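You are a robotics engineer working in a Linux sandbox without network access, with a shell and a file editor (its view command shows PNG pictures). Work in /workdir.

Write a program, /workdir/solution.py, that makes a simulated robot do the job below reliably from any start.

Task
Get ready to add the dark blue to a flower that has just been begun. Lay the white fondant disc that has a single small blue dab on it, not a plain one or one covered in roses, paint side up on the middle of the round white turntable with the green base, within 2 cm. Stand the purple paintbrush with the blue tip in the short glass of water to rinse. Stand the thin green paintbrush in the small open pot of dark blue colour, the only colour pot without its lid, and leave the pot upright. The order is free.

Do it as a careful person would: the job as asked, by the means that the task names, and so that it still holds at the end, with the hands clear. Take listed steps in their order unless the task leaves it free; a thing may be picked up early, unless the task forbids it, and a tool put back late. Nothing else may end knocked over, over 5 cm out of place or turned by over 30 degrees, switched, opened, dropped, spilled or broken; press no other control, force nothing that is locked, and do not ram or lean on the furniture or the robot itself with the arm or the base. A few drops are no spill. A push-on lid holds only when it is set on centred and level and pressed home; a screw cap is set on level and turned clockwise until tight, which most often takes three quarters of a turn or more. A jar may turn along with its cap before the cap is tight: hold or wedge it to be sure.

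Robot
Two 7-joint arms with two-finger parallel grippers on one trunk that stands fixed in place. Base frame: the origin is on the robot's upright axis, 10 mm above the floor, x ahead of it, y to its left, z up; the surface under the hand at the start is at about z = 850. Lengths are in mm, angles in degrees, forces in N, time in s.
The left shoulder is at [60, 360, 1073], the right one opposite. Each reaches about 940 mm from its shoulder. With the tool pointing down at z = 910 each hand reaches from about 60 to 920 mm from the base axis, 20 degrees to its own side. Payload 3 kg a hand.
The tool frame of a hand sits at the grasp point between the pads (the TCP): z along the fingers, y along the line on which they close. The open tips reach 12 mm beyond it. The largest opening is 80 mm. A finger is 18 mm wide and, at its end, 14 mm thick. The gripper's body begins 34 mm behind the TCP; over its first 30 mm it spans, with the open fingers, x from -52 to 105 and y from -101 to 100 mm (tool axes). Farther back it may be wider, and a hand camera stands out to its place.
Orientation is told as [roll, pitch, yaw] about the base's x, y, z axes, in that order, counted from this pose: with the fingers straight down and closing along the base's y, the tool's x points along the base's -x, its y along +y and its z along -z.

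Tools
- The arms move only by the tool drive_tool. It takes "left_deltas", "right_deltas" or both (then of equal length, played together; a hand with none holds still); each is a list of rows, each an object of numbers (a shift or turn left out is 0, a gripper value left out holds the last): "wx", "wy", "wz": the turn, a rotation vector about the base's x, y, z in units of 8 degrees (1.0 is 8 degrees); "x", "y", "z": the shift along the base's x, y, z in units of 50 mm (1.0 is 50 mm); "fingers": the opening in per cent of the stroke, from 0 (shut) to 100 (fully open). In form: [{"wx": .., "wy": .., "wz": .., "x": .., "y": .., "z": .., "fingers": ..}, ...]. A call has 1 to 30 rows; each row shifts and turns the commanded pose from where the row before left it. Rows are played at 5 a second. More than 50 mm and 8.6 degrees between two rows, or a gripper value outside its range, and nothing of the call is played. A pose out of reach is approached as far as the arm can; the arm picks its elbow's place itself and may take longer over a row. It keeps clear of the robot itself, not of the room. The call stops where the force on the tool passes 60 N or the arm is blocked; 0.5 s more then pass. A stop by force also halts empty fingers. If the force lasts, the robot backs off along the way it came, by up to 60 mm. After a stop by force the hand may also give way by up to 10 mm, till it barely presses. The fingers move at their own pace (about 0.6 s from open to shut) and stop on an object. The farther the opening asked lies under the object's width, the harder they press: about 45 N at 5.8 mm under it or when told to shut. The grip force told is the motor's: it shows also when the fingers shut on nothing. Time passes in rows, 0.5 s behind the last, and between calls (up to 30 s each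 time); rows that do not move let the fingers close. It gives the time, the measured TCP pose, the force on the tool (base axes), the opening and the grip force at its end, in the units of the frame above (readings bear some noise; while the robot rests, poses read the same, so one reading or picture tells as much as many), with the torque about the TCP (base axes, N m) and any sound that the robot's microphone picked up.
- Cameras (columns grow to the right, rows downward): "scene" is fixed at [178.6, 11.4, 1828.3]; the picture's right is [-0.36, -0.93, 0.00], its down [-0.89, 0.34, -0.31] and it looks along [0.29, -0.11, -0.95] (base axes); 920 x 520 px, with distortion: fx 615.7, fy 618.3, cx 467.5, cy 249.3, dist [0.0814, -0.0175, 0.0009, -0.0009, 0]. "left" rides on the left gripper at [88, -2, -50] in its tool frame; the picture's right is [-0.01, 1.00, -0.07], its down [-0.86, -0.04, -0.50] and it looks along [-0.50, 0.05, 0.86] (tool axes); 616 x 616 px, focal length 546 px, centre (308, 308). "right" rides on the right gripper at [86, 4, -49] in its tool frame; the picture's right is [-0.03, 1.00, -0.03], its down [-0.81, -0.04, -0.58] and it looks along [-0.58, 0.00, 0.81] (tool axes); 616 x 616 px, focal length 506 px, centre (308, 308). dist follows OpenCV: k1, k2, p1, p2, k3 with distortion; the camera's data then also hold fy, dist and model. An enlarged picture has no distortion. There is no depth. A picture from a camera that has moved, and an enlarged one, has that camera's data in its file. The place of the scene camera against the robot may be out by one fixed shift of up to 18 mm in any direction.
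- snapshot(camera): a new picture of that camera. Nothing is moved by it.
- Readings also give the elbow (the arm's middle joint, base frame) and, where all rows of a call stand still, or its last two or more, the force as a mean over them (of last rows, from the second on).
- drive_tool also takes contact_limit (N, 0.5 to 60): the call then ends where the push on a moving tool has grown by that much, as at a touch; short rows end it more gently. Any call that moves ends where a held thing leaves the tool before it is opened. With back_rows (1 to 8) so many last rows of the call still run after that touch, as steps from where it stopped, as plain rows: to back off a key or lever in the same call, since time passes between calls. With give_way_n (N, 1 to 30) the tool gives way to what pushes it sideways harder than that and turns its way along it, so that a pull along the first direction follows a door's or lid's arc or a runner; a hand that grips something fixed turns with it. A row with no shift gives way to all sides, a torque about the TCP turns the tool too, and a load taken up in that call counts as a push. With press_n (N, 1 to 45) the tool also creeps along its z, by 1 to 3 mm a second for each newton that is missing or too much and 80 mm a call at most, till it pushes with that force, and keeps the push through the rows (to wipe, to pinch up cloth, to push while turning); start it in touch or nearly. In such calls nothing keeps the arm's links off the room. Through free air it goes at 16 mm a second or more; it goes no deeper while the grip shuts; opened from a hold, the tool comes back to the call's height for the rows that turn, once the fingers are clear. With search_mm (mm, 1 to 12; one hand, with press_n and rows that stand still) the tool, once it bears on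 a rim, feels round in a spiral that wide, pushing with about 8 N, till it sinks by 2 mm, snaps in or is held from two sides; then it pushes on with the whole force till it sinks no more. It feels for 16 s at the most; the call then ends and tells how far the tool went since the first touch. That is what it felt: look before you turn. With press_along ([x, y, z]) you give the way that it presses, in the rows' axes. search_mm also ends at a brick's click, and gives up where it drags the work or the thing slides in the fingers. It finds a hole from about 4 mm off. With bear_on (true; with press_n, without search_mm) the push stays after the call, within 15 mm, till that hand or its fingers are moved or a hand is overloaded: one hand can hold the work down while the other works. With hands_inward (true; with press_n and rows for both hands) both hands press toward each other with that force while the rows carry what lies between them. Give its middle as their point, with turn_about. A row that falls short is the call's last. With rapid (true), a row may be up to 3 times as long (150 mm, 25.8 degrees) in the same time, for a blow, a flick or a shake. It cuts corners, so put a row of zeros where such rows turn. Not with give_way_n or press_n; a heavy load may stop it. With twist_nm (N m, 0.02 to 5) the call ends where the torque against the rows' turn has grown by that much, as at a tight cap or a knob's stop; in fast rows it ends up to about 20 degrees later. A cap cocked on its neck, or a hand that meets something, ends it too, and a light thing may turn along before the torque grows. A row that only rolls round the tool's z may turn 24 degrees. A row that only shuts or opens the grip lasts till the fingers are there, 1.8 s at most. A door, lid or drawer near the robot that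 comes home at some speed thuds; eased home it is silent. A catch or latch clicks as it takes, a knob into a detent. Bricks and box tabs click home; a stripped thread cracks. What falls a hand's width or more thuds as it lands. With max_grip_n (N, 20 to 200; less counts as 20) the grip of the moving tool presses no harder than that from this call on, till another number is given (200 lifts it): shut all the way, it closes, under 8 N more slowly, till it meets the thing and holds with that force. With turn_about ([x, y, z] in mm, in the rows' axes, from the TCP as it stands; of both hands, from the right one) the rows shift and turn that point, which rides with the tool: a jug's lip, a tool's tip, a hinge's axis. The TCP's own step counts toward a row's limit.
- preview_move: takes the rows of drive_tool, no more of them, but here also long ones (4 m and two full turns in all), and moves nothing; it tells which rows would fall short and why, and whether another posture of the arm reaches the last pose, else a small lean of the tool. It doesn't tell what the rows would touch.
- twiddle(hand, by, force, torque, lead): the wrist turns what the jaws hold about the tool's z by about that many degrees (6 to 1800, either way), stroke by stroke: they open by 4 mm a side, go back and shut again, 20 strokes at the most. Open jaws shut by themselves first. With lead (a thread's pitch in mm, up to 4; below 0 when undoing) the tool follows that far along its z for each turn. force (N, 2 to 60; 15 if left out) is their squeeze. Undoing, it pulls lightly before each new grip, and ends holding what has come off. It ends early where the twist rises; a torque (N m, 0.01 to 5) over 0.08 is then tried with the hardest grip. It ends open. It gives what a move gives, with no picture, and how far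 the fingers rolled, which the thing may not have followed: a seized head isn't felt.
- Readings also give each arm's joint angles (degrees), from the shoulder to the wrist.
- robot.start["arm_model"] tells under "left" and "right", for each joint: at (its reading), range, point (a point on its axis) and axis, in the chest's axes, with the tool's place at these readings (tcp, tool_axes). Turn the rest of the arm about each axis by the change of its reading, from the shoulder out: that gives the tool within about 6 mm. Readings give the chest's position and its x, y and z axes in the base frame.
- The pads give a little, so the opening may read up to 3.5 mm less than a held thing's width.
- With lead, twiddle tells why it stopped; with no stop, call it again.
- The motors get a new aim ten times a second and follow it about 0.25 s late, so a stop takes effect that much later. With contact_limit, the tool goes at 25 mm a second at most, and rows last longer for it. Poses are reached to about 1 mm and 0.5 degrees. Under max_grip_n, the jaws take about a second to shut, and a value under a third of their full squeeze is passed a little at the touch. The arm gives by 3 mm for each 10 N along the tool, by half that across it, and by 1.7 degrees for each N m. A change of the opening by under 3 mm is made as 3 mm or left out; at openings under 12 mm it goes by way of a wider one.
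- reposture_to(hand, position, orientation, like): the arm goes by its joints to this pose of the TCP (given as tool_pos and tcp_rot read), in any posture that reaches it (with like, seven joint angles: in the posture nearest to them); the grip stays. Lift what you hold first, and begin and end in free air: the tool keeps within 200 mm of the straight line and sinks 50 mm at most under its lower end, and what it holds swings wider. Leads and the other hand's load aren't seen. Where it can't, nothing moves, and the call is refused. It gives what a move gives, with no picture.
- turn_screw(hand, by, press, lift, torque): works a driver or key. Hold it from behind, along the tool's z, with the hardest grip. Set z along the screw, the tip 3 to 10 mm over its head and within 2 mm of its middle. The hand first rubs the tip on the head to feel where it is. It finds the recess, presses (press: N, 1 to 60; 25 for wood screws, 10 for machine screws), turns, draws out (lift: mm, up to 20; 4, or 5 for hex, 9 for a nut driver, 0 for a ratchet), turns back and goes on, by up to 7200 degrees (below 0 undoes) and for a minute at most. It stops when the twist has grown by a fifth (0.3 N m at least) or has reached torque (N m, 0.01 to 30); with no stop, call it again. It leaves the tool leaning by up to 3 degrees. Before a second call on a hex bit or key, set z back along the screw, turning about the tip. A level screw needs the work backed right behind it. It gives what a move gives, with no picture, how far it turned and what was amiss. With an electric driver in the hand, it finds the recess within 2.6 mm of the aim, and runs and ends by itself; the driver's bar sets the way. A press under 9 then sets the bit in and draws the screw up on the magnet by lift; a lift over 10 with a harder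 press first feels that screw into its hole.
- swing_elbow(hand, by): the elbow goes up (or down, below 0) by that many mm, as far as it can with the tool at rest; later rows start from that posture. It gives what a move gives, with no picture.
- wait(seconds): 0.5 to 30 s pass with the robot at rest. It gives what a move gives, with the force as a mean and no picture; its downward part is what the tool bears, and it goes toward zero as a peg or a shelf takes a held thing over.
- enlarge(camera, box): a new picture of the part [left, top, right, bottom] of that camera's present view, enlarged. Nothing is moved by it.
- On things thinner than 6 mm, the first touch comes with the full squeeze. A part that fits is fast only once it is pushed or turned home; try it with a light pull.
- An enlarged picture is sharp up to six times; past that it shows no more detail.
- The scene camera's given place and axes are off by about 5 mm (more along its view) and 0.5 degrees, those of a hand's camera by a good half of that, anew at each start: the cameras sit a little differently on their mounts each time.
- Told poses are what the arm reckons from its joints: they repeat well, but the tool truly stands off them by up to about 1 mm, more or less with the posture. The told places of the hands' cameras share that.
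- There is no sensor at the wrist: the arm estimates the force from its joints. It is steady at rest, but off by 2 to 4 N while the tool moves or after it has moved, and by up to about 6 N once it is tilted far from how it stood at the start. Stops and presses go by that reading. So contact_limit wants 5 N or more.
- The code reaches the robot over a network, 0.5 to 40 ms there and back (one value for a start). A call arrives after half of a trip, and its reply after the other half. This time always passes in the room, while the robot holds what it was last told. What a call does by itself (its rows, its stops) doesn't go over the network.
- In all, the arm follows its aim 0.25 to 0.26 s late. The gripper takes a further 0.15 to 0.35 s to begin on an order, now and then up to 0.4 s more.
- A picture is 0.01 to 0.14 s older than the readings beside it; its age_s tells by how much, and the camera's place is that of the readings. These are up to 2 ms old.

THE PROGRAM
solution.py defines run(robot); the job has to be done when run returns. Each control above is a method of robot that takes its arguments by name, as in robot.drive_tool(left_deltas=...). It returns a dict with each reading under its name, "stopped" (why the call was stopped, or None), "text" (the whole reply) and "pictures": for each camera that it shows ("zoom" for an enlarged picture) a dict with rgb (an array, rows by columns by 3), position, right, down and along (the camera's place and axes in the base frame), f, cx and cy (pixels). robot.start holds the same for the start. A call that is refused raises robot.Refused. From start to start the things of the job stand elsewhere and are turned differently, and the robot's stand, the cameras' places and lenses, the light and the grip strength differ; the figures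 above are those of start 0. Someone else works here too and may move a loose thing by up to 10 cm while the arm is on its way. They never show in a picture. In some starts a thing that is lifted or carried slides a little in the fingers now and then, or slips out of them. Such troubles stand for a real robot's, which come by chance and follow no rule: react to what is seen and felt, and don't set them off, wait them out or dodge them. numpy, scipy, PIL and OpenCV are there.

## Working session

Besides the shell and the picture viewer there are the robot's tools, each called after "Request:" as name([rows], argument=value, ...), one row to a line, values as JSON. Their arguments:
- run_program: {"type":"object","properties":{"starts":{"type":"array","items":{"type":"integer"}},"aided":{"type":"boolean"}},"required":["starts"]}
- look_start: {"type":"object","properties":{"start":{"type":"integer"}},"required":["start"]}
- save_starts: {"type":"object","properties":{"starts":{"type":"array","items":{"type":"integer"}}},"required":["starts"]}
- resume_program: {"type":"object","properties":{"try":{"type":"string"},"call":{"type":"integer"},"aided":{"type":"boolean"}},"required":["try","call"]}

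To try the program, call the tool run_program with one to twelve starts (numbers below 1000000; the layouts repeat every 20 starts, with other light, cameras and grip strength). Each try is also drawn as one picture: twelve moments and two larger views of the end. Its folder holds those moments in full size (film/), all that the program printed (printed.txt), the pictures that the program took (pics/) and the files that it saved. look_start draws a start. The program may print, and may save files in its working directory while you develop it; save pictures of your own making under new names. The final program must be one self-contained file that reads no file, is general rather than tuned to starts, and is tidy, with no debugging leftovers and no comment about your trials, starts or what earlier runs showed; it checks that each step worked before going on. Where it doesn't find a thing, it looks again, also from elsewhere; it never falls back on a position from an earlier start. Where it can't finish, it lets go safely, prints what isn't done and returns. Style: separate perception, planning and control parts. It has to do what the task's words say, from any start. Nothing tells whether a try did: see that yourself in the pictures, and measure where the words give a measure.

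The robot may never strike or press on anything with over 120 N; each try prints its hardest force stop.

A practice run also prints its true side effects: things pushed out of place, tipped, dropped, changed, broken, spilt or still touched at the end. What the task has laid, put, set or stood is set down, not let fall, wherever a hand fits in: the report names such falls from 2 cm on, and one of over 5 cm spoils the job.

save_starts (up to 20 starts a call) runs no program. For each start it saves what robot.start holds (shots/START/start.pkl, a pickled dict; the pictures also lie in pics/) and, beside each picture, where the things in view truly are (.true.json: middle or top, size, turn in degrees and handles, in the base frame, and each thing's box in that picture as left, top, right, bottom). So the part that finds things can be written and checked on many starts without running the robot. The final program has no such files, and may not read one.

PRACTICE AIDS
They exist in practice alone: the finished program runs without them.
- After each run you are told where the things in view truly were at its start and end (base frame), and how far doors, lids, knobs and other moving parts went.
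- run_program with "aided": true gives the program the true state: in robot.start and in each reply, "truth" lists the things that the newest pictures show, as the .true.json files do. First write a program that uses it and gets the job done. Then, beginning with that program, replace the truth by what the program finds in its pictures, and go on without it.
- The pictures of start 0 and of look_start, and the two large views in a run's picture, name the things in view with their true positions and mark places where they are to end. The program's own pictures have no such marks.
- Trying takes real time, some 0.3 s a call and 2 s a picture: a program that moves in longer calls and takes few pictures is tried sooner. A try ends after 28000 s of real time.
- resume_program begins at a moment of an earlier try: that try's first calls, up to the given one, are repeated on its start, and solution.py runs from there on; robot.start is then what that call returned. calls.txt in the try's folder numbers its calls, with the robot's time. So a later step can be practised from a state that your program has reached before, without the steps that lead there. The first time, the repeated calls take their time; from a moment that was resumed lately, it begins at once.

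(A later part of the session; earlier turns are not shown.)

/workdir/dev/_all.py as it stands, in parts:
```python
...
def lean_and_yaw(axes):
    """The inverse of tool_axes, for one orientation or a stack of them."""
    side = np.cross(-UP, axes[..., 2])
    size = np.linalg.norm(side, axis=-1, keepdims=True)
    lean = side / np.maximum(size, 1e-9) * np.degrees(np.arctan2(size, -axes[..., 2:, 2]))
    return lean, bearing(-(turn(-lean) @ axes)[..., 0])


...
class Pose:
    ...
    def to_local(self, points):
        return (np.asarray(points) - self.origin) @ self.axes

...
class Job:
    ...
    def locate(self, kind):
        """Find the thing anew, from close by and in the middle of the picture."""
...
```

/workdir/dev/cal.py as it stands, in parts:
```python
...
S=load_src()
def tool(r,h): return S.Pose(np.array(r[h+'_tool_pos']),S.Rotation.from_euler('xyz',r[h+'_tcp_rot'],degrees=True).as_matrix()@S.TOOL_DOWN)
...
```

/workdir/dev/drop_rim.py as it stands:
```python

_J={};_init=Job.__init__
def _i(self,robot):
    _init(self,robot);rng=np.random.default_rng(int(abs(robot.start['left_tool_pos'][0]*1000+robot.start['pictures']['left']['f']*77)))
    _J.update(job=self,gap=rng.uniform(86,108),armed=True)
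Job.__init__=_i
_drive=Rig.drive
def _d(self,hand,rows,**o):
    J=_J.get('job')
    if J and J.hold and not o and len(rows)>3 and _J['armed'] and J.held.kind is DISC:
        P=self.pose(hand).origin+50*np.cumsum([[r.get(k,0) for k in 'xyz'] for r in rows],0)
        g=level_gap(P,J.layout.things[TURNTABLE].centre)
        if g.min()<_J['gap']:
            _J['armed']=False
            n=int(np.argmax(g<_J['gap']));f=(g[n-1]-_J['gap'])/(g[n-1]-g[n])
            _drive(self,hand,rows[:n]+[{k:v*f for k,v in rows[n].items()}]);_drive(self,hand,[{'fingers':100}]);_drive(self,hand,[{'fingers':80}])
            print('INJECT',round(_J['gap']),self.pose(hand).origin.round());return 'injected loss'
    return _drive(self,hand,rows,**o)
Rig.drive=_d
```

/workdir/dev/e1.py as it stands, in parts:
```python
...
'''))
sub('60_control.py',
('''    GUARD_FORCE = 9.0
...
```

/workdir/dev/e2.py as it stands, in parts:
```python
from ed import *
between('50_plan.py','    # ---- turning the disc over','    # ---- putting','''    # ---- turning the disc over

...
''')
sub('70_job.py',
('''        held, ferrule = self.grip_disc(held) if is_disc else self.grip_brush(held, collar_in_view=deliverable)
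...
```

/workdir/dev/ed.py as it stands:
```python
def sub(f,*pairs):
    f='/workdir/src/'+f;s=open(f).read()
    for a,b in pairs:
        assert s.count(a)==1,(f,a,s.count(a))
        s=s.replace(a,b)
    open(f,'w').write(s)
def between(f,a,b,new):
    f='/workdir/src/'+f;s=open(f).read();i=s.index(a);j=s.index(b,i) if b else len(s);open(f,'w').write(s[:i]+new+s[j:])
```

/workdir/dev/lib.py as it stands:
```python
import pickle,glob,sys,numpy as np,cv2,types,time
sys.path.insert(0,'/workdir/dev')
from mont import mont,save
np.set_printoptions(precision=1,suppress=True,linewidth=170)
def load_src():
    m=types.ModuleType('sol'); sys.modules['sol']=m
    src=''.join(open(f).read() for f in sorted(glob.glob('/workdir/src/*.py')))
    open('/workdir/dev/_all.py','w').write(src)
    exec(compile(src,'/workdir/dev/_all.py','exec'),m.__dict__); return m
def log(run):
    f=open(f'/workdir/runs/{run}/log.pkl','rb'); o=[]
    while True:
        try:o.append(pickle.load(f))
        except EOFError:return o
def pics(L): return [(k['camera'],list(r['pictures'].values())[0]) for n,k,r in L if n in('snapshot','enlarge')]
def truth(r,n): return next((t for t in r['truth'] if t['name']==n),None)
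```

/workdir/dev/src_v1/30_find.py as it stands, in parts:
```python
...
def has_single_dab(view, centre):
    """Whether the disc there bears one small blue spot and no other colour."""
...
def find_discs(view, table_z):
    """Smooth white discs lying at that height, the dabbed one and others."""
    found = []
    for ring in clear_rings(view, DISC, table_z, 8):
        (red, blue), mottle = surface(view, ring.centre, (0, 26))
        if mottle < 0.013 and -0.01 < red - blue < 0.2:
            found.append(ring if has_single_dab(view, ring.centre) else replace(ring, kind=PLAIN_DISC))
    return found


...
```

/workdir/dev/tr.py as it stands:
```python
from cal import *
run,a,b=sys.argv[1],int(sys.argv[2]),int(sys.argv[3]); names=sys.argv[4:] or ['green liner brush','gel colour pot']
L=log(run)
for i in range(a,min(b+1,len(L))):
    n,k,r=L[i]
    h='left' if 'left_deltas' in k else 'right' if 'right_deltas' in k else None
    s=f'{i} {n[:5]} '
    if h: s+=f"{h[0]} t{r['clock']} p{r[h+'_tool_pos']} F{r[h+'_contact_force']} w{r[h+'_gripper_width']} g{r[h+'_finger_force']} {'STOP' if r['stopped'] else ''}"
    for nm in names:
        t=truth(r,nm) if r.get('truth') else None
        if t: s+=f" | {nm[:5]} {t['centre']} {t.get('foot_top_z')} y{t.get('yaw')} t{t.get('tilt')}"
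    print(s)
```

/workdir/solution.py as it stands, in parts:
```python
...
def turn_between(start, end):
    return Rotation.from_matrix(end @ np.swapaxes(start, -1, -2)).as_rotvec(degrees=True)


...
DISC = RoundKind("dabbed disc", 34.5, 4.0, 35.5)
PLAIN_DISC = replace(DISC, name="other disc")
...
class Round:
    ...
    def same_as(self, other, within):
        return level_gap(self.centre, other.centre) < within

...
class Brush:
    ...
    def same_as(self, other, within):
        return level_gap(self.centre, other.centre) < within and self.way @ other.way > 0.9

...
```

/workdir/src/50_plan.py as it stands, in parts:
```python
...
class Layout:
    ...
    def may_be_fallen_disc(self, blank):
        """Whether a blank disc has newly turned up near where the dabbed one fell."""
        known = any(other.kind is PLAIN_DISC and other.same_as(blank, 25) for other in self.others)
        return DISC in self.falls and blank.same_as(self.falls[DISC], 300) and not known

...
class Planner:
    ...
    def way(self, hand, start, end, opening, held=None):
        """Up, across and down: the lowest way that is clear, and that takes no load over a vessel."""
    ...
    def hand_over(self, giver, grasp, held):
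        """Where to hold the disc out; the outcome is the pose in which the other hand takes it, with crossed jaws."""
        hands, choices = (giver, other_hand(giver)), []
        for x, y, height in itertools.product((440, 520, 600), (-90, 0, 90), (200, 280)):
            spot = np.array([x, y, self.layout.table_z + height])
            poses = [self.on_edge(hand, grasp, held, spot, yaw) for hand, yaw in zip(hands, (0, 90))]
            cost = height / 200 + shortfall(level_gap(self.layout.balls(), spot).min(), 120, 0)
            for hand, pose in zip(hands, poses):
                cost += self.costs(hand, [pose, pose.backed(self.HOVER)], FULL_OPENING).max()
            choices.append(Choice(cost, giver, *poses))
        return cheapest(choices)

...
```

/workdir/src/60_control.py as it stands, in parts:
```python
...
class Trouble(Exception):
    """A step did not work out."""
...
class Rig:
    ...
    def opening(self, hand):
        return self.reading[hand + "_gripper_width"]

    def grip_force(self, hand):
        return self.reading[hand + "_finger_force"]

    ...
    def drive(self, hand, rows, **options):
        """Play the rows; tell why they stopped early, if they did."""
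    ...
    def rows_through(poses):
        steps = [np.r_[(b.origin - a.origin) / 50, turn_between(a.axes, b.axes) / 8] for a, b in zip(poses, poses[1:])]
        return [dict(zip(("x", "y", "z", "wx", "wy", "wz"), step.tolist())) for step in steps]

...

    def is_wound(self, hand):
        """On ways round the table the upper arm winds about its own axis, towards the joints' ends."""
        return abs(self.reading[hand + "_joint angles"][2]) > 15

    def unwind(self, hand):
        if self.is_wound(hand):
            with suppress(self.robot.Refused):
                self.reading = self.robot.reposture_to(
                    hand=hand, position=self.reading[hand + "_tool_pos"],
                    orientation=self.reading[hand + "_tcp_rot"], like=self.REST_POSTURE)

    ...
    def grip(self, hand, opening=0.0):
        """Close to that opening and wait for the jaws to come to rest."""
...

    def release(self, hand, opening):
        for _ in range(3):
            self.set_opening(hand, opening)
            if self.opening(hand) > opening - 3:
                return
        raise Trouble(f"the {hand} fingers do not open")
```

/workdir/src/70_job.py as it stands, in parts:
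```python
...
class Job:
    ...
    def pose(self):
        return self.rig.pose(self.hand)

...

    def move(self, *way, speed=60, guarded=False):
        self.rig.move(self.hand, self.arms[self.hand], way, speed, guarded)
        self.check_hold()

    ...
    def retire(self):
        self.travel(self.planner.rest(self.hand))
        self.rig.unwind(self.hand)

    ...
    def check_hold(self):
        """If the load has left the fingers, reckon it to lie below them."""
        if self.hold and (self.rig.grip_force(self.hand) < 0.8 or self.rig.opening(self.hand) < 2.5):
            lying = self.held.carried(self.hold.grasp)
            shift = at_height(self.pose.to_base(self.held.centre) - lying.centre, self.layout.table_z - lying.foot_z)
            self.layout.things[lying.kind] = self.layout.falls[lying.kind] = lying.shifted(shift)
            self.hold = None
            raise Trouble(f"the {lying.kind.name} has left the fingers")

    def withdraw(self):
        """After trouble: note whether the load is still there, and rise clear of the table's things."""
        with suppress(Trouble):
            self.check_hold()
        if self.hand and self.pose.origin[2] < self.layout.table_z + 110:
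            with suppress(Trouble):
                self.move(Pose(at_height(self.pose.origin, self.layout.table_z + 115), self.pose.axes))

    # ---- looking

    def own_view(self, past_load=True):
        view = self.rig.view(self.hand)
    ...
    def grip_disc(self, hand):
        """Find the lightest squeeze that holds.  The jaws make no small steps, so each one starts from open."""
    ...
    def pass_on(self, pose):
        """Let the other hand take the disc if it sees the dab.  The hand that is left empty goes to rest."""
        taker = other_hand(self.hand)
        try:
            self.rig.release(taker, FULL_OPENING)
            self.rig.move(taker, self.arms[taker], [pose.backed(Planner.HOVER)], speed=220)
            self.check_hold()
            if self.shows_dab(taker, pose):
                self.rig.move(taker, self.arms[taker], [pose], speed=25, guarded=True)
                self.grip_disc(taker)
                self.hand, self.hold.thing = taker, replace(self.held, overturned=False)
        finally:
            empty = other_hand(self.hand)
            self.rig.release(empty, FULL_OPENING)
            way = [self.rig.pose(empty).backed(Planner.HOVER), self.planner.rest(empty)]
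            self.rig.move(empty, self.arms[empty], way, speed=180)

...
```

```bash
cd /workdir/dev; cat > e3.py <<'E'
from ed import *
sub('30_find.py',
('''            found.append(ring if has_single_dab(view, ring.centre) else replace(ring, kind=PLAIN_DISC))
    return found
''','''            found.append(ring if has_single_dab(view, ring.centre) else replace(ring, kind=PLAIN_DISC))
    return [disc for disc in found if disc.kind is DISC or disc.score > 0.78]
'''),
('''"""Smooth white discs lying at that height, the dabbed one and others."""''','''"""Smooth white discs lying at that height.  One without the dab has to show a clearer outline."""'''))
sub('50_plan.py',
('blank.same_as(self.falls[DISC], 300)','blank.same_as(self.falls[DISC], 250)'),
('zip(hands, (0, 90))','zip(hands, (90, 0))'))
between('60_control.py','    def move(self','    def is_wound','''    def follow(self, hand, arm, way, speed, **options):
        """Go through the poses, easing in and out of each leg; tell why that stopped early, if it did."""
        poses = [self.pose(hand)]
        for end in way:
            length, turning = np.linalg.norm(end.origin - poses[-1].origin), arm.turning(poses[-1], end)
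            if length > 0.2 or turning > 0.3:
                count = int(max(length * self.ROWS_PER_SECOND / speed, turning / min(8.0, 2 + speed / 30))) + 1
                paces = np.r_[0.5, np.ones(count - 1), 0.5]
                poses += arm.between(poses[-1], end, np.cumsum(paces) / count)
        return self.drive(hand, self.rows_through(poses) + [{}], **options)

    def is_at(self, hand, pose):
        now = self.pose(hand)
        shift, turning = now.origin - pose.origin, turn_between(now.axes, pose.axes)
        return np.linalg.norm(shift) <= 3.5 and np.linalg.norm(turning) <= 2.5

    def move(self, hand, arm, way, speed, guarded=False):
        """Follow the way, correct a miss once unless something stopped the hand, and check the arrival."""
        options = {"contact_limit": self.GUARD_FORCE} if guarded else {}
        stopped = self.follow(hand, arm, way, speed, **options)
        if not stopped and not self.is_at(hand, way[-1]):
            stopped = self.follow(hand, arm, way[-1:], speed, **options)
        if not self.is_at(hand, way[-1]):
            raise Trouble(stopped or f"the {hand} hand fell short of its pose")

''')
sub('60_control.py',
('''    def release(self''','''    def tighten(self, hand, force):
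        """Close by the jaws' smallest step if they hold with less than that force; tell whether they reach it."""
        if self.grip_force(hand) < force:
            self.grip(hand, self.opening(hand) - 3)
        return self.grip_force(hand) >= force

    def release(self'''))
sub('70_job.py',
('''        """If the load has left the fingers, reckon it to lie below them."""
        if self.hold and (self.rig.grip_force(self.hand) < 0.8 or self.rig.opening(self.hand) < 2.5):
''','''        """Take up slack in the grip.  If the load has left the fingers, reckon it to lie below them."""
        if self.hold and not (self.rig.tighten(self.hand, 0.8) and self.rig.opening(self.hand) > 2.5):
'''),
('''                self.grip_disc(taker)
''','''                self.grip_disc(taker)
                if not self.rig.tighten(taker, 5):
                    raise Trouble(f"the {taker} hand has no firm hold of the disc")
'''),
('''        """After trouble: note whether the load is still there, and rise clear of the table's things."""''',
'''        """After trouble: note whether the load is still there, rise clear of the table's things and ease the arm."""'''),
('''self.layout.table_z + 115), self.pose.axes))
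''','''self.layout.table_z + 115), self.pose.axes))
        if self.hand and self.rig.winding(self.hand) > 60:
            with suppress(Trouble):
                self.retire()
'''))
sub('60_control.py',
('''    def is_wound(self, hand):''','''    def winding(self, hand):'''),
('''"_joint angles"][2]) > 15''','''"_joint angles"][2])'''),
('''        if self.is_wound(hand):''','''        if self.winding(hand) > 15:'''))
E
python e3.py; cd ..; cat src/*.py dev/drop_rim.py dev/tracer.py dev/recorder.py > solution.py; python -c "import ast;ast.parse(open('solution.py').read())"; awk 'length>120' src/*.py; cd dev; python tr.py 038_start1 38 44 "part-painted topper" | cut -c1-200
```

```text
38 drive r t76.2 p[526.6, 24.0, 863.8] F[0.8, 0.0, -0.1] w65.6 g0.3  | part- [529.0, 25.0, 854.0] [852.0, 856.0] y62.0 t0
39 drive r t77.3 p[526.6, 24.0, 863.8] F[0.8, 0.2, -0.3] w79.7 g0.0  | part- [529.0, 25.0, 854.0] [852.0, 856.0] y62.0 t0
40 drive r t78.6 p[526.6, 24.0, 863.8] F[0.7, 0.3, -0.2] w63.2 g3.2  | part- [531.0, 25.0, 854.0] [852.0, 856.0] y62.0 t0
41 drive r t79.3 p[526.6, 24.0, 863.8] F[0.7, 0.2, -0.1] w63.2 g3.1  | part- [531.0, 25.0, 854.0] [852.0, 856.0] y62.0 t0
42 drive r t81.0 p[526.6, 24.0, 883.7] F[1.3, 0.7, -1.8] w63.2 g2.8  | part- [531.0, 25.0, 874.0] [872.0, 876.0] y62.0 t0
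43 drive r t84.8 p[473.3, -226.3, 938.3] F[1.2, 1.0, 0.7] w63.2 g3.2  | part- [477.0, -226.0, 929.0] [926.0, 931.0] y62.0 t0
44 drive r t85.7 p[473.4, -226.2, 938.3] F[1.2, 0.9, 0.9] w79.9 g0.1  | part- [450.0, -240.0, 883.0] [836.0, 930.0] y17.0 t71
```

Request:
run_program(starts=[0,6,7,8,9,11,12,13], aided=true)

```text
start 0: the program ran to its end; ended at 308 s after 180 calls; force stops 0; side effects: none; picture: runs/040_start0/film.png
truly, at the start (base frame, mm): part-painted topper middle [546.0, 40.0, 853.0], turned 44.0 degrees; turntable top top [472.0, -321.0, 900.0], turned -90.0 degrees; purple paintbrush middle [664.0, -121.0, 854.0], turned -57.0 degrees; water glass middle [481.0, -58.0, 890.0], turned -179.0 degrees; green liner brush middle [474.0, 205.0, 854.0], turned -90.0 degrees; gel colour pot middle [404.0, -39.0, 868.0], turned 111.0 degrees; turntable plate middle [472.0, -321.0, 895.0], turned to -0.0 degrees (shut 0.0, open 360.0); icing turntable middle [472.0, -321.0, 869.0], turned -90.0 degrees; paint palette middle [724.0, 86.0, 858.0], turned -69.0 degrees; fondant lump middle [628.0, 318.0, 861.0]; orange wash brush middle [638.0, -424.0, 854.0], turned 179.0 degrees; cocktail stick middle [751.0, 287.0, 855.0], turned -23.0 degrees; cocktail stick middle [763.0, 282.0, 855.0], turned -23.0 degrees; cocktail stick middle [774.0, 277.0, 855.0], turned -24.0 degrees; stick dish middle [769.0, 280.0, 855.0], turned -113.0 degrees; cocktail stick middle [787.0, 272.0, 855.0], turned -22.0 degrees
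truly, at the end (base frame, mm): part-painted topper middle [474.0, -320.0, 903.0], turned 4.0 degrees; turntable top top [472.0, -321.0, 900.0], turned -90.0 degrees; purple paintbrush middle [498.0, -64.0, 920.0], turned 165.0 degrees; water glass middle [481.0, -58.0, 890.0], turned -179.0 degrees; green liner brush middle [392.0, -60.0, 915.0], turned 58.0 degrees; gel colour pot middle [406.0, -36.0, 868.0], turned 112.0 degrees; turntable plate middle [472.0, -321.0, 895.0], turned to -0.0 degrees (shut 0.0, open 360.0); icing turntable middle [472.0, -321.0, 869.0], turned -90.0 degrees
truly, parts that move: turntable plate turns from 0 (shut) to 360 (open) degrees: -0 at the start, -0 to 0.1 on the way, -0 at the end
dabbed disc: the dabbed disc is not under the hand
dabbed disc: the fingers did not close on the disc
INJECT 100 [ 550. -259.  938.]
dabbed disc: injected loss
Done: dabbed disc to turntable
Done: purple brush to water glass
Done: green brush to open colour pot

start 6: the program ran to its end; ended at 285 s after 160 calls; force stops 0; side effects: none; picture: runs/040_start6/film.png
truly, at the start (base frame, mm): part-painted topper middle [511.0, 113.0, 870.0], turned 110.0 degrees; turntable top top [564.0, -229.0, 917.0], turned -85.0 degrees; purple paintbrush middle [735.0, -11.0, 871.0], turned -51.0 degrees; water glass middle [610.0, -42.0, 907.0], turned 35.0 degrees; green liner brush middle [515.0, 295.0, 871.0], turned -85.0 degrees; gel colour pot middle [618.0, 273.0, 885.0], turned -152.0 degrees; turntable plate middle [564.0, -229.0, 912.0], turned to -0.0 degrees (shut 0.0, open 360.0); icing turntable middle [564.0, -229.0, 886.0], turned -85.0 degrees; fondant lump middle [657.0, 423.0, 879.0]; orange wash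 brush middle [739.0, -314.0, 871.0], turned -176.0 degrees; plain topper middle [768.0, 25.0, 870.0], turned -117.0 degrees; fondant rolling pin middle [689.0, 523.0, 880.0], turned 98.0 degrees; cocktail stick middle [764.0, 380.0, 872.0], turned 9.0 degrees; gold dust pan middle [842.0, -92.0, 874.0], turned -30.0 degrees
truly, at the end (base frame, mm): part-painted topper middle [563.0, -229.0, 920.0], turned -127.0 degrees; turntable top top [564.0, -229.0, 917.0], turned -85.0 degrees; purple paintbrush middle [600.0, -26.0, 937.0], turned -55.0 degrees; water glass middle [610.0, -42.0, 907.0], turned 35.0 degrees; green liner brush middle [624.0, 246.0, 932.0], turned 99.0 degrees; gel colour pot middle [618.0, 273.0, 885.0], turned -152.0 degrees; turntable plate middle [564.0, -229.0, 912.0], turned to -0.2 degrees (shut 0.0, open 360.0)
truly, parts that move: turntable plate turns from 0 (shut) to 360 (open) degrees: -0 at the start, -0.2 to -0 on the way, -0.2 at the end
INJECT 97 [ 507. -152.  954.]
dabbed disc: injected loss
Done: dabbed disc to turntable
Done: purple brush to water glass
Done: green brush to open colour pot

start 7: the program ran to its end; ended at 424 s after 249 calls; force stops 0; side effects: topper broken; picture: runs/040_start7/film.png
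truly, at the start (base frame, mm): part-painted topper middle [498.0, 47.0, 863.0], turned 6.0 degrees; turntable top top [464.0, -348.0, 911.0], turned -93.0 degrees; purple paintbrush middle [664.0, -155.0, 865.0], turned -59.0 degrees; water glass middle [630.0, -362.0, 901.0], turned -179.0 degrees; green liner brush middle [488.0, 178.0, 865.0], turned -93.0 degrees; gel colour pot middle [482.0, -51.0, 879.0], turned 157.0 degrees; turntable plate middle [464.0, -348.0, 906.0], turned to -0.0 degrees (shut 0.0, open 360.0); icing turntable middle [464.0, -348.0, 880.0], turned -93.0 degrees; orange wash brush middle [626.0, -456.0, 865.0], turned 176.0 degrees; pink dusting brush middle [630.0, -502.0, 865.0], turned 172.0 degrees; gold dust pan middle [728.0, -322.0, 867.0], turned -77.0 degrees; plain topper middle [707.0, -121.0, 863.0], turned -106.0 degrees; purple lid middle [837.0, -299.0, 895.0], turned -81.0 degrees; red lid middle [856.0, -358.0, 895.0], turned -102.0 degrees; gel colour pot middle [837.0, -299.0, 879.0], turned -81.0 degrees; yellow lid middle [852.0, -242.0, 895.0], turned -86.0 degrees
truly, at the end (base frame, mm): part-painted topper middle [464.0, -340.0, 913.0], turned -18.0 degrees; turntable top top [464.0, -348.0, 911.0], turned -93.0 degrees; purple paintbrush middle [641.0, -377.0, 930.0], turned 117.0 degrees; water glass middle [630.0, -362.0, 901.0], turned -179.0 degrees; green liner brush middle [548.0, -38.0, 925.0], turned 78.0 degrees; gel colour pot middle [552.0, -10.0, 879.0], turned 154.0 degrees; turntable plate middle [464.0, -348.0, 906.0], turned to -0.0 degrees (shut 0.0, open 360.0); icing turntable middle [464.0, -348.0, 880.0], turned -93.0 degrees
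truly, parts that move: turntable plate turns from 0 (shut) to 360 (open) degrees: -0 at the start, -0 to -0 on the way, -0 at the end
INJECT 88 [ 526. -282.  948.]
dabbed disc: injected loss
dabbed disc: the left hand has no firm hold of the disc
dabbed disc: the dabbed disc has left the fingers
dabbed disc: the dabbed disc has to be taken in another way
Done: dabbed disc to turntable
Done: purple brush to water glass
Done: green brush to open colour pot

start 8: the program ran to its end; ended at 601 s after 330 calls; force stops 0; side effects: topper was dropped, not set down; picture: runs/040_start8/film.png
truly, at the start (base frame, mm): part-painted topper middle [558.0, -5.0, 854.0], turned -5.0 degrees; turntable top top [493.0, -314.0, 902.0], turned -93.0 degrees; purple paintbrush middle [694.0, -123.0, 856.0], turned -60.0 degrees; water glass middle [429.0, -78.0, 892.0], turned 5.0 degrees; green liner brush middle [521.0, 212.0, 856.0], turned -93.0 degrees; gel colour pot middle [365.0, -166.0, 870.0], turned 76.0 degrees; turntable plate middle [493.0, -314.0, 896.0], turned to -0.0 degrees (shut 0.0, open 360.0); icing turntable middle [493.0, -314.0, 871.0], turned -93.0 degrees; orange wash brush middle [654.0, -424.0, 856.0], turned 176.0 degrees; pink dusting brush middle [657.0, -470.0, 856.0], turned 172.0 degrees; gold dust pan middle [783.0, -309.0, 858.0], turned -51.0 degrees; purple lid middle [865.0, -268.0, 886.0], turned -82.0 degrees; plain topper middle [735.0, -94.0, 854.0], turned -63.0 degrees
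truly, at the end (base frame, mm): part-painted topper middle [492.0, -314.0, 904.0], turned 24.0 degrees; turntable top top [493.0, -314.0, 902.0], turned -93.0 degrees; purple paintbrush middle [445.0, -84.0, 921.0], turned 172.0 degrees; water glass middle [429.0, -78.0, 892.0], turned 5.0 degrees; green liner brush middle [338.0, -168.0, 913.0], turned -13.0 degrees; gel colour pot middle [366.0, -166.0, 870.0], turned 77.0 degrees; turntable plate middle [493.0, -314.0, 896.0], turned to 0.0 degrees (shut 0.0, open 360.0); icing turntable middle [493.0, -314.0, 871.0], turned -93.0 degrees
truly, parts that move: turntable plate turns from 0 (shut) to 360 (open) degrees: -0 at the start, -0 to 0.1 on the way, 0 at the end
INJECT 96 [ 513. -220.  940.]
dabbed disc: injected loss
dabbed disc: the dabbed disc has to be taken in another way
dabbed disc: the fingers did not close on the disc
dabbed disc: the fingers did not close on the disc
dabbed disc: the dabbed disc has to be taken in another way
dabbed disc: stopped in row 7 (left hand): the held thing left the tool; the commanded pose is now the measured one
dabbed disc: the fingers did not close on the disc
Done: dabbed disc to turntable
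Done: purple brush to water glass
Done: green brush to open colour pot

start 9: the program ran to its end; ended at 488 s after 246 calls; force stops 0; side effects: topper tipped; picture: runs/040_start9/film.png
truly, at the start (base frame, mm): part-painted topper middle [625.0, 20.0, 872.0], turned -83.0 degrees; turntable top top [443.0, -280.0, 919.0], turned -92.0 degrees; purple paintbrush middle [641.0, -86.0, 873.0], turned -59.0 degrees; water glass middle [517.0, -44.0, 909.0], turned -23.0 degrees; green liner brush middle [461.0, 245.0, 873.0], turned -92.0 degrees; gel colour pot middle [300.0, -136.0, 887.0], turned 62.0 degrees; turntable plate middle [443.0, -280.0, 914.0], turned to 0.0 degrees (shut 0.0, open 360.0); orange wash brush middle [606.0, -387.0, 873.0], turned 177.0 degrees; gold dust pan middle [732.0, -245.0, 876.0], turned -47.0 degrees; pink dusting brush middle [610.0, -433.0, 873.0], turned 173.0 degrees; purple lid middle [815.0, -228.0, 903.0], turned -81.0 degrees; red lid middle [834.0, -287.0, 903.0], turned -102.0 degrees; gel colour pot middle [815.0, -228.0, 887.0], turned -81.0 degrees; yellow lid middle [830.0, -171.0, 903.0], turned -85.0 degrees; plain topper middle [679.0, -55.0, 872.0], turned -140.0 degrees; gel colour pot middle [834.0, -287.0, 887.0], turned -102.0 degrees
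truly, at the end (base frame, mm): part-painted topper middle [511.0, -225.0, 902.0], turned -125.0 degrees; turntable top top [443.0, -280.0, 919.0], turned -92.0 degrees; purple paintbrush middle [534.0, -51.0, 939.0], turned 161.0 degrees; water glass middle [517.0, -44.0, 909.0], turned -23.0 degrees; green liner brush middle [287.0, -159.0, 933.0], turned 61.0 degrees; gel colour pot middle [301.0, -134.0, 887.0], turned 61.0 degrees; turntable plate middle [443.0, -280.0, 914.0], turned to 0.2 degrees (shut 0.0, open 360.0); icing turntable middle [443.0, -280.0, 888.0], turned -92.0 degrees
truly, parts that move: turntable plate turns from 0 (shut) to 360 (open) degrees: 0 at the start, 0 to 0.2 on the way, 0.2 at the end
INJECT 104 [ 542. -251.  956.]
dabbed disc: injected loss
dabbed disc: the dabbed disc is nowhere to be seen
dabbed disc: the dabbed disc is nowhere to be seen
Not done: dabbed disc to turntable
Done: purple brush to water glass
Done: green brush to open colour pot

start 11: the program ran to its end; ended at 706 s after 438 calls; force stops 0; side effects: topper tipped; picture: runs/040_start11/film.png
truly, at the start (base frame, mm): part-painted topper middle [632.0, -49.0, 853.0], turned -100.0 degrees; turntable top top [453.0, -350.0, 901.0], turned -93.0 degrees; purple paintbrush middle [654.0, -158.0, 855.0], turned -60.0 degrees; water glass middle [491.0, 36.0, 891.0], turned 151.0 degrees; green liner brush middle [481.0, 176.0, 855.0], turned -93.0 degrees; gel colour pot middle [570.0, -152.0, 869.0], turned 122.0 degrees; turntable plate middle [453.0, -350.0, 896.0], turned to 0.0 degrees (shut 0.0, open 360.0); orange wash brush middle [614.0, -459.0, 855.0], turned 176.0 degrees; pink dusting brush middle [618.0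, -505.0, 855.0], turned 172.0 degrees; gold dust pan middle [763.0, -369.0, 858.0], turned -122.0 degrees; purple lid middle [826.0, -304.0, 885.0], turned -82.0 degrees; red lid middle [845.0, -363.0, 885.0], turned -103.0 degrees; gel colour pot middle [826.0, -304.0, 869.0], turned -82.0 degrees; cupcake middle [561.0, -691.0, 882.0]; gel colour pot middle [845.0, -363.0, 869.0], turned -103.0 degrees; yellow lid middle [842.0, -247.0, 885.0], turned -86.0 degrees
truly, at the end (base frame, mm): part-painted topper middle [553.0, -340.0, 853.0], turned -27.0 degrees; turntable top top [453.0, -350.0, 901.0], turned -93.0 degrees; purple paintbrush middle [509.0, 29.0, 921.0], turned 164.0 degrees; water glass middle [491.0, 36.0, 891.0], turned 151.0 degrees; green liner brush middle [551.0, -169.0, 916.0], turned 31.0 degrees; gel colour pot middle [572.0, -151.0, 869.0], turned 121.0 degrees; turntable plate middle [453.0, -350.0, 896.0], turned to -0.0 degrees (shut 0.0, open 360.0); icing turntable middle [453.0, -350.0, 870.0], turned -93.0 degrees
truly, parts that move: turntable plate turns from 0 (shut) to 360 (open) degrees: 0 at the start, 0 to 0 on the way, -0 at the end
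ingers did not close on the disc
dabbed disc: the fingers did not close on the disc
dabbed disc: the fingers did not close on the disc
dabbed disc: the fingers did not close on the disc
dabbed disc: the fingers did not close on the disc
dabbed disc: the fingers did not close on the disc
dabbed disc: the fingers did not close on the disc
dabbed disc: the fingers did not close on the disc
dabbed disc: the fingers did not close on the disc
dabbed disc: the fingers did not close on the disc
dabbed disc: the fingers did not close on the disc
dabbed disc: the fingers did not close on the disc
Not done: dabbed disc to turntable
Done: purple brush to water glass
Done: green brush to open colour pot

start 12: the program ran to its end; ended at 288 s after 157 calls; force stops 0; side effects: none; picture: runs/040_start12/film.png
truly, at the start (base frame, mm): part-painted topper middle [451.0, -14.0, 867.0], turned -115.0 degrees; turntable top top [483.0, -263.0, 915.0], turned -85.0 degrees; purple paintbrush middle [655.0, -46.0, 869.0], turned -52.0 degrees; water glass middle [424.0, -141.0, 905.0], turned -101.0 degrees; green liner brush middle [436.0, 261.0, 869.0], turned -85.0 degrees; gel colour pot middle [439.0, 88.0, 883.0], turned 152.0 degrees; turntable plate middle [483.0, -263.0, 910.0], turned to -0.0 degrees (shut 0.0, open 360.0); paint palette middle [705.0, 162.0, 872.0], turned -105.0 degrees; fondant lump middle [579.0, 388.0, 876.0]; orange wash brush middle [658.0, -349.0, 869.0], turned -176.0 degrees; plain topper middle [692.0, -7.0, 867.0], turned -29.0 degrees; cocktail stick middle [721.0, 316.0, 870.0], turned 4.0 degrees; cocktail stick middle [734.0, 317.0, 870.0], turned 4.0 degrees; stick dish middle [741.0, 317.0, 870.0], turned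 -86.0 degrees; cocktail stick middle [747.0, 318.0, 870.0], turned 3.0 degrees; pink dusting brush middle [668.0, -394.0, 869.0], turned -180.0 degrees
truly, at the end (base frame, mm): part-painted topper middle [485.0, -263.0, 917.0], turned 65.0 degrees; turntable top top [483.0, -263.0, 915.0], turned -85.0 degrees; purple paintbrush middle [441.0, -149.0, 934.0], turned 164.0 degrees; water glass middle [424.0, -141.0, 905.0], turned -101.0 degrees; green liner brush middle [420.0, 70.0, 929.0], turned 38.0 degrees; gel colour pot middle [441.0, 89.0, 883.0], turned 150.0 degrees; turntable plate middle [483.0, -263.0, 910.0], turned to 0.1 degrees (shut 0.0, open 360.0); icing turntable middle [483.0, -263.0, 884.0], turned -85.0 degrees
truly, parts that move: turntable plate turns from 0 (shut) to 360 (open) degrees: -0 at the start, -0 to 0.1 on the way, 0.1 at the end
INJECT 90 [ 526. -184.  951.]
dabbed disc: injected loss
Done: dabbed disc to turntable
Done: purple brush to water glass
Done: green brush to open colour pot

start 13: the program ran to its end; ended at 475 s after 272 calls; force stops 0; side effects: none; picture: runs/040_start13/film.png
truly, at the start (base frame, mm): part-painted topper middle [604.0, -71.0, 856.0], turned 154.0 degrees; turntable top top [538.0, -232.0, 904.0], turned -89.0 degrees; purple paintbrush middle [725.0, -27.0, 858.0], turned -56.0 degrees; water glass middle [394.0, -68.0, 894.0], turned -72.0 degrees; green liner brush middle [528.0, 294.0, 858.0], turned -89.0 degrees; gel colour pot middle [403.0, 27.0, 872.0], turned -143.0 degrees; turntable plate middle [538.0, -232.0, 899.0], turned to -0.0 degrees (shut 0.0, open 360.0); orange wash brush middle [706.0, -330.0, 858.0], turned -180.0 degrees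; pink dusting brush middle [713.0, -376.0, 858.0], turned 176.0 degrees; cupcake middle [669.0, -565.0, 885.0]
truly, at the end (base frame, mm): part-painted topper middle [537.0, -235.0, 906.0], turned 157.0 degrees; turntable top top [538.0, -232.0, 904.0], turned -89.0 degrees; purple paintbrush middle [408.0, -73.0, 921.0], turned 172.0 degrees; water glass middle [394.0, -68.0, 894.0], turned -72.0 degrees; green liner brush middle [382.0, 43.0, 918.0], turned -53.0 degrees; gel colour pot middle [404.0, 26.0, 872.0], turned -143.0 degrees; turntable plate middle [538.0, -232.0, 899.0], turned to 0.2 degrees (shut 0.0, open 360.0)
truly, parts that move: turntable plate turns from 0 (shut) to 360 (open) degrees: -0 at the start, -0 to 0.3 on the way, 0.2 at the end
INJECT 92 [ 571. -148.  940.]
dabbed disc: injected loss
dabbed disc: stopped in row 5 (left hand): the held thing left the tool; the commanded pose is now the measured one
dabbed disc: stopped in row 18 (right hand): the held thing left the tool; the commanded pose is now the measured one
dabbed disc: stopped in row 13 (left hand): the held thing left the tool; the commanded pose is now the measured one
dabbed disc: the dabbed disc is not under the hand
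dabbed disc: the dabbed disc has left the fingers
Done: dabbed disc to turntable
Done: purple brush to water glass
Done: green brush to open colour pot
```

```bash
cd /workdir/dev; cat > gl.py <<'E'
from cal import *
for run in sys.argv[1:]:
    L=log(run); print('==',run); line=''
    out=open(f'/workdir/runs/{run}/out.txt').read().split('\n')
    end=next((int(l.split()[0][1:]) for l in out if 'locate(purple' in l or 'locate(green' in l),len(L))
    prev=False
    for i,(n,k,r) in enumerate(L[:end]):
        h='left' if 'left_deltas' in k else 'right' if 'right_deltas' in k else None
        if not h: continue
        rows=k[h+'_deltas']; t=truth(r,'part-painted topper')
        st=f"{r[h+'_gripper_width']}/{r[h+'_finger_force']:.0f}"
        if 'fingers' in rows[0]:
            w=rows[0]['fingers']*.8
            if w<79:
                if not line: line=f"#{i} {h[0]} {tool(r,h).to_local(t['centre']).round().tolist() if t else ''} t{t and t['tilt']} tilt{np.linalg.norm(S.lean_and_yaw(tool(r,h).axes)[0]):.0f}:"
                line+=f" [{w:.1f}] {st}"
        elif len(rows)==1 and not rows[0]: line+=','+st
        elif line: print(line); line=''
E
python gl.py 040_start11 040_start7 040_start8 040_start0| cut -c1-230; grep -h "choose_grasp(dab\|RAISED\|let_go(dab\|pass_on" ../runs/040_start8/out.txt | cut -c1-140
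```

```text
== 040_start11
#46 r [0.0, -0.0, 11.0] t0 tilt0: [67.5] 66.9/2,66.9/3
#51 r [14.0, -14.0, 86.0] t180 tilt0: [64.0] 63.8/0 [60.8] 60.8/0,60.8/0
#95 r [-3.0, -1.0, 12.0] t180 tilt15: [67.5] 67.8/0,67.8/0 [65.5] 65.5/0,65.5/0 [64.3] 64.7/0,64.7/0
#117 r [-3.0, -1.0, 12.0] t180 tilt15: [67.5] 67.8/0,67.8/0 [65.5] 65.5/1,65.5/1 [64.3] 64.4/0,64.4/0
#139 r [-2.0, -1.0, 12.0] t180 tilt15: [67.5] 68.3/1,68.3/0 [65.5] 65.8/0,65.8/1 [64.3] 64.1/0,64.1/0
#161 r [-3.0, -1.0, 12.0] t180 tilt15: [67.5] 67.8/0,67.8/0 [65.5] 65.8/0,65.8/0 [64.3] 64.7/1,64.7/0
#185 r [-3.0, -0.0, 12.0] t180 tilt15: [67.5] 67.8/0,67.8/0 [65.5] 65.8/0,65.8/0 [64.3] 65.0/1,65.0/0
== 040_start7
#33 r [0.0, 0.0, 10.0] t0 tilt0: [67.5] 67.9/0,65.8/33,67.6/1,67.6/1 [65.5] 65.5/5,65.5/6
#43 r [-25.0, -7.0, 85.0] t180 tilt0: [64.0] 63.5/0 [60.5] 60.6/0,60.6/0
#58 r [-4.0, -0.0, 12.0] t180 tilt15: [67.5] 66.4/4,66.4/4
#67 l [-4.0, -1.0, 11.0] t90 tilt90: [67.5] 68.4/2,68.4/1 [65.5] 65.5/0,66.1/2,62.6/28,65.8/2,66.1/3 [63.1] 59.7/27,63.5/2,63.8/3
#81 r [-4.0, 0.0, 11.0] t90 tilt105: [64.6] 60.6/24,64.4/0,64.4/0
#97 r [0.0, -1.0, 10.0] t180 tilt0: [67.5] 67.9/0,67.9/0 [65.5] 65.8/0,65.8/0 [64.3] 62.9/4,62.9/4
#112 l [-2.0, 1.0, 9.0] t90 tilt90: [67.5] 67.6/0,67.6/0 [65.5] 66.1/1,66.1/1 [64.3] 65.0/4,65.0/5 [62.0] 62.6/12,63.2/7,63.2/6
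#145 r [0.0, -1.0, 10.0] t0 tilt0: [67.5] 67.9/0,67.9/0 [65.5] 65.8/0,65.8/0 [64.3] 62.9/5,62.9/4
== 040_start8
#34 r [4.0, 1.0, 11.0] t0 tilt0: [67.5] 67.2/0,67.2/0 [65.5] 64.9/5,64.9/5
#42 r [-6.0, -1.0, 86.0] t180 tilt0: [64.0] 63.7/0 [60.7] 60.7/0,60.7/0
#60 r [-2.0, 1.0, 13.0] t180 tilt15: [67.5] 67.9/1,67.9/1 [65.5] 65.3/4,65.3/5
#73 l [-2.0, -2.0, 11.0] t90 tilt90: [67.5] 67.4/7,67.4/7
#77 l [20.0, 196.0, 218.0] t180 tilt90: [63.0] 62.8/0,62.8/0
#97 r [8.0, -1.0, 11.0] t180 tilt12: [67.5] 67.6/0,67.6/0 [65.5] 64.4/5,64.4/5
,64.4/5
#110 l [3.0, -4.0, 16.0] t86 tilt91: [67.5] 67.9/0,68.1/0 [65.5] 66.0/0,66.0/0 [64.3] 63.9/0,63.9/0
,64.4/5
,64.4/6
#130 l [3.0, -4.0, 12.0] t80 tilt90: [67.5] 68.1/0,68.1/0 [65.5] 66.0/0,66.0/0 [64.3] 63.9/0,63.9/0
#161 r [3.0, -0.0, 12.0] t180 tilt0: [67.5] 68.3/1,68.3/2 [65.5] 65.1/5,65.1/5
#173 l [1.0, 2.0, 11.0] t91 tilt90: [67.5] 67.4/0,67.9/3,67.6/2 [65.5] 64.9/11,64.2/5,65.8/1,66.0/2 [64.3] 64.4/2,64.6/4 [61.6] 62.6/9,62.6/9
#190 l [-34.0, -192.0, 304.0] t0 tilt0: [57.5] 57.5/0,57.5/0
== 040_start0
#43 r [3.0, 0.0, 10.0] t0 tilt12: [67.5] 68.0/0,68.0/0 [65.5] 66.1/0,66.0/0 [64.3] 64.5/2,64.5/2
#65 r [2.0, 0.0, 11.0] t0 tilt12: [67.5] 66.8/5,66.8/5
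#70 r [22.0, -22.0, 83.0] t0 tilt11: [64.0] 63.6/0 [60.6] 60.6/0,60.6/0
#85 r [-6.0, -1.0, 10.0] t0 tilt15: [67.5] 66.8/4,66.8/4
  #23 60.1 choose_grasp(dabbed disc[55) -> Choice(0.04,right,P[558.3, -3.4, 862.3] tilt0 yaw84,True)
  #49 102.3 choose_grasp(dabbed disc[51) -> Choice(3.66,right,P[513.3, -214.5, 864.3] tilt15 yaw78,True)
  #76 163.1 pass_on(P[599.3, 102.7) -> None
  #76 163.1 choose_delivery RAISED the dabbed disc has to be taken in another way
  #86 182.2 choose_grasp(dabbed disc[52) -> Choice(1.23,right,P[521.0, -101.0, 864.0] tilt12 yaw162,True)
  #118 235.6 grip_disc RAISED the fingers did not close on the disc
  #120 240.4 pass_on RAISED the fingers did not close on the disc
  #120 240.4 turn_over RAISED the fingers did not close on the disc
  #138 276.8 grip_disc RAISED the fingers did not close on the disc
  #140 281.6 pass_on RAISED the fingers did not close on the disc
  #140 281.6 turn_over RAISED the fingers did not close on the disc
  #147 302.9 let_go(dabbed disc[56) -> None
  #150 308.6 choose_grasp(dabbed disc[56) -> Choice(0.04,right,P[564.0, 18.2, 862.3] tilt0 yaw-0,True)
  #187 367.2 pass_on(P[600.5, 101.1) -> None
  #187 367.2 choose_delivery RAISED the dabbed disc has to be taken in another way
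  #189 373.9 set_aside RAISED stopped in row 7 (left hand): the held thing left the tool; the commanded pose is now the measured one
  #268 501.4 choose_grasp(dabbed disc[40) -> Choice(0.06,right,P[401.4, 85.0, 862.3] tilt0 yaw150,True)
  #289 533.6 grip_disc RAISED the fingers did not close on the disc
  #293 540.2 choose_grasp(dabbed disc[39) -> Choice(0.11,right,P[398.3, 82.0, 862.3] tilt0 yaw60,True)
  #318 578.6 let_go(dabbed disc[49) -> None
```

```bash
cd /workdir/dev; python tr.py 040_start8 300 322 "part-painted topper" | grep drive | cut -c1-200; python tr.py 040_start8 72 79 "part-painted topper" | grep drive | cut -c1-200; python tr.py 040_start11 90 97 "part-painted topper" | grep drive | cut -c1-200; python gl.py 040_start6 040_start12 040_start13 | cut -c1-200
```

```text
300 drive r t552.9 p[400.6, 83.9, 865.3] F[-0.3, -0.7, 0.9] w79.8 g0.1 STOP | part- [399.0, 82.0, 854.0] [852.0, 856.0] y28.0 t0
301 drive r t554.6 p[400.5, 83.9, 865.3] F[-0.7, -0.3, 1.4] w79.8 g0.0 STOP | part- [399.0, 82.0, 854.0] [852.0, 856.0] y28.0 t0
302 drive r t555.4 p[400.5, 84.0, 865.2] F[-0.3, -0.7, 3.4] w79.8 g0.0  | part- [399.0, 82.0, 854.0] [852.0, 856.0] y28.0 t0
304 drive r t556.9 p[400.5, 84.0, 865.2] F[-0.7, -0.3, 4.4] w67.9 g0.1  | part- [399.0, 82.0, 854.0] [852.0, 856.0] y28.0 t0
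305 drive r t557.6 p[400.5, 84.0, 865.2] F[-0.6, 0.1, 4.3] w67.9 g0.1  | part- [399.0, 82.0, 854.0] [852.0, 856.0] y28.0 t0
306 drive r t558.6 p[400.5, 84.0, 865.2] F[-0.5, 0.0, 4.4] w79.8 g0.1  | part- [399.0, 82.0, 854.0] [852.0, 856.0] y28.0 t0
307 drive r t559.9 p[401.0, 83.8, 865.2] F[0.7, -1.0, 4.7] w64.4 g4.9  | part- [400.0, 83.0, 854.0] [852.0, 856.0] y26.0 t0
308 drive r t560.6 p[401.0, 83.8, 865.2] F[0.6, -1.0, 4.5] w64.4 g4.7  | part- [400.0, 83.0, 854.0] [852.0, 856.0] y26.0 t0
309 drive r t562.3 p[400.6, 83.9, 884.1] F[1.1, 0.0, -1.4] w64.4 g4.7  | part- [400.0, 84.0, 873.0] [871.0, 876.0] y25.0 t0
310 drive r t569.0 p[491.5, -313.4, 967.2] F[0.7, 1.4, 0.2] w64.4 g4.3  | part- [492.0, -313.0, 956.0] [954.0, 959.0] y25.0 t0
311 drive r t570.1 p[491.9, -313.5, 940.1] F[1.1, 0.2, 1.5] w64.4 g4.3  | part- [492.0, -313.0, 930.0] [927.0, 932.0] y25.0 t0
313 drive r t571.7 p[492.3, -313.5, 929.6] F[0.7, 0.6, -0.5] w64.4 g4.6  | part- [492.0, -314.0, 919.0] [916.0, 921.0] y25.0 t0
315 drive r t573.9 p[492.6, -313.4, 919.5] F[0.2, 0.0, 0.5] w64.4 g4.5  | part- [492.0, -314.0, 909.0] [906.0, 911.0] y25.0 t0
316 drive r t576.8 p[492.6, -313.6, 915.0] F[-0.2, -0.1, 1.0] w64.4 g4.6 STOP | part- [492.0, -314.0, 904.0] [902.0, 907.0] y25.0 t0
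317 drive r t577.5 p[492.6, -313.6, 915.0] F[-0.4, 0.0, 1.1] w64.4 g4.6  | part- [492.0, -314.0, 904.0] [902.0, 907.0] y25.0 t0
318 drive r t578.6 p[492.5, -313.6, 915.4] F[-0.5, 0.6, 0.5] w80.0 g0.1  | part- [492.0, -314.0, 904.0] [902.0, 906.0] y25.0 t0
319 drive r t581.0 p[492.4, -313.9, 970.5] F[-0.2, 0.5, 0.3] w80.0 g0.0  | part- [492.0, -314.0, 904.0] [902.0, 906.0] y24.0 t0
320 drive r t583.2 p[491.9, -311.3, 1079.9] F[0.5, -0.7, 0.1] w80.0 g0.1  | part- [492.0, -314.0, 904.0] [902.0, 906.0] y24.0 t0
322 drive r t585.6 p[428.0, -74.5, 1109.8] F[0.9, -1.4, -0.7] w80.0 g0.0  | part- [492.0, -314.0, 904.0] [902.0, 906.0] y24.0 t0
72 drive l t153.6 p[599.5, 101.6, 1050.5] F[-0.1, -0.1, 1.7] w80.0 g0.2  | part- [599.0, 90.0, 1052.0] [1012.0, 1091.0] y180.0 t90
73 drive l t154.8 p[599.7, 101.7, 1050.5] F[-0.2, -0.4, 2.8] w67.4 g7.1 STOP | part- [599.0, 90.0, 1052.0] [1013.0, 1091.0] y180.0 t90
74 drive l t155.5 p[599.7, 101.7, 1050.6] F[-0.1, -0.4, 3.0] w67.4 g7.4  | part- [599.0, 90.0, 1052.0] [1013.0, 1091.0] y180.0 t90
75 drive r t156.6 p[600.2, 77.5, 1051.3] F[-1.0, 2.0, -0.7] w79.8 g0.1  | part- [495.0, -67.0, 895.0] [871.0, 918.0] y119.0 t154
76 drive r t163.1 p[299.8, -360.5, 1234.4] F[2.0, -0.4, 0.5] w79.8 g0.0  | part- [523.0, -102.0, 854.0] [852.0, 856.0] y81.0 t180
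77 drive l t164.4 p[599.7, 101.8, 1050.5] F[0.1, -1.0, 2.1] w62.8 g0.0  | part- [523.0, -102.0, 854.0] [852.0, 856.0] y81.0 t180
78 drive l t165.1 p[599.7, 101.8, 1050.5] F[0.2, -1.0, 2.1] w62.8 g0.1  | part- [523.0, -102.0, 854.0] [852.0, 856.0] y81.0 t180
79 drive l t169.4 p[300.1, 359.5, 1232.6] F[-1.3, 0.0, 1.5] w62.8 g0.1  | part- [523.0, -102.0, 854.0] [852.0, 856.0] y81.0 t180
91 drive r t191.0 p[554.2, -339.3, 868.6] F[0.6, 0.6, 0.1] w79.8 g0.1  | part- [554.0, -340.0, 853.0] [851.0, 856.0] y-26.0 t180
92 drive r t193.5 p[554.1, -339.2, 865.9] F[-0.2, 0.3, 0.2] w79.8 g0.1 STOP | part- [554.0, -340.0, 853.0] [851.0, 856.0] y-26.0 t180
93 drive r t194.2 p[554.2, -339.2, 865.8] F[-0.7, 0.0, 2.7] w79.8 g0.1  | part- [554.0, -340.0, 853.0] [851.0, 856.0] y-26.0 t180
95 drive r t195.3 p[554.3, -339.3, 865.8] F[-0.3, 0.0, 2.9] w67.8 g0.0  | part- [554.0, -340.0, 853.0] [851.0, 856.0] y-26.0 t180
96 drive r t196.1 p[554.3, -339.3, 865.8] F[-0.4, 0.1, 2.7] w67.8 g0.1  | part- [554.0, -340.0, 853.0] [851.0, 856.0] y-26.0 t180
97 drive r t197.0 p[554.4, -339.3, 865.8] F[-0.4, 0.0, 3.0] w79.8 g0.2  | part- [554.0, -340.0, 853.0] [851.0, 856.0] y-26.0 t180
== 040_start6
#33 r [-2.0, -0.0, 10.0] t0 tilt0: [67.5] 65.9/4,66.1/4
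#38 r [17.0, 35.0, 84.0] t180 tilt0: [64.0] 64.0/0 [61.0] 61.0/0,61.0/0
#56 l [4.0, -0.0, 11.0] t180 tilt12: [67.5] 65.9/5,65.9/5
#65 r [3.0, 1.0, 5.0] t90 tilt90: [67.5] 66.6/7,66.6/8
== 040_start12
#34 r [-0.0, 1.0, 10.0] t0 tilt0: [67.5] 66.0/4,66.0/4
#39 r [16.0, -18.0, 84.0] t180 tilt0: [64.0] 64.0/0 [61.0] 61.0/0,61.0/0
#54 r [-3.0, -0.0, 11.0] t180 tilt15: [67.5] 66.2/4,66.2/4
#63 l [-4.0, 1.0, 8.0] t90 tilt90: [67.5] 66.2/7,66.2/7
== 040_start13
#33 r [-1.0, -1.0, 10.0] t0 tilt0: [67.5] 67.7/0,67.9/0 [65.5] 65.3/2,66.0/5,66.0/4
#42 r [-10.0, 5.0, 84.0] t180 tilt0: [64.0] 64.1/0 [61.1] 61.0/0,61.0/0
#60 l [-3.0, 0.0, 12.0] t180 tilt15: [67.5] 67.7/0,67.7/0 [65.5] 66.5/3,66.5/3
#66 l [-8.0, -0.0, 29.0] t180 tilt15: [62.3] 62.6/0,62.6/0
#82 l [-4.0, 1.0, 12.0] t180 tilt15: [67.5] 67.4/0,67.4/0 [65.5] 66.0/2,66.0/2
#93 r [-3.0, -0.0, 11.0] t87 tilt90: [67.5] 66.2/4,68.2/2,68.4/2 [65.4] 66.5/5,66.5/6
#101 r [-89.0, -83.0, 116.0] t180 tilt24: [62.3] 62.4/0,62.4/0
#116 r [-1.0, -2.0, 11.0] t180 tilt0: [67.5] 67.9/0,67.9/0 [65.5] 64.8/5,64.8/6
#128 l [-1.0, -0.0, 9.0] t90 tilt90: [67.5] 68.2/2,68.2/3 [65.2] 66.7/6,66.5/6
#135 l [-19.0, 63.0, 109.0] t0 tilt33: [62.0] 62.2/0,62.2/0
#160 r [-1.0, 0.0, 11.0] t0 tilt0: [67.5] 66.5/4,66.5/4
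#163 r [-1.0, 2.0, 30.0] t0 tilt0: [65.4] 65.5/0,65.5/0
#177 r [-1.0, 1.0, 11.0] t0 tilt0: [67.5] 66.2/3,66.2/3
```

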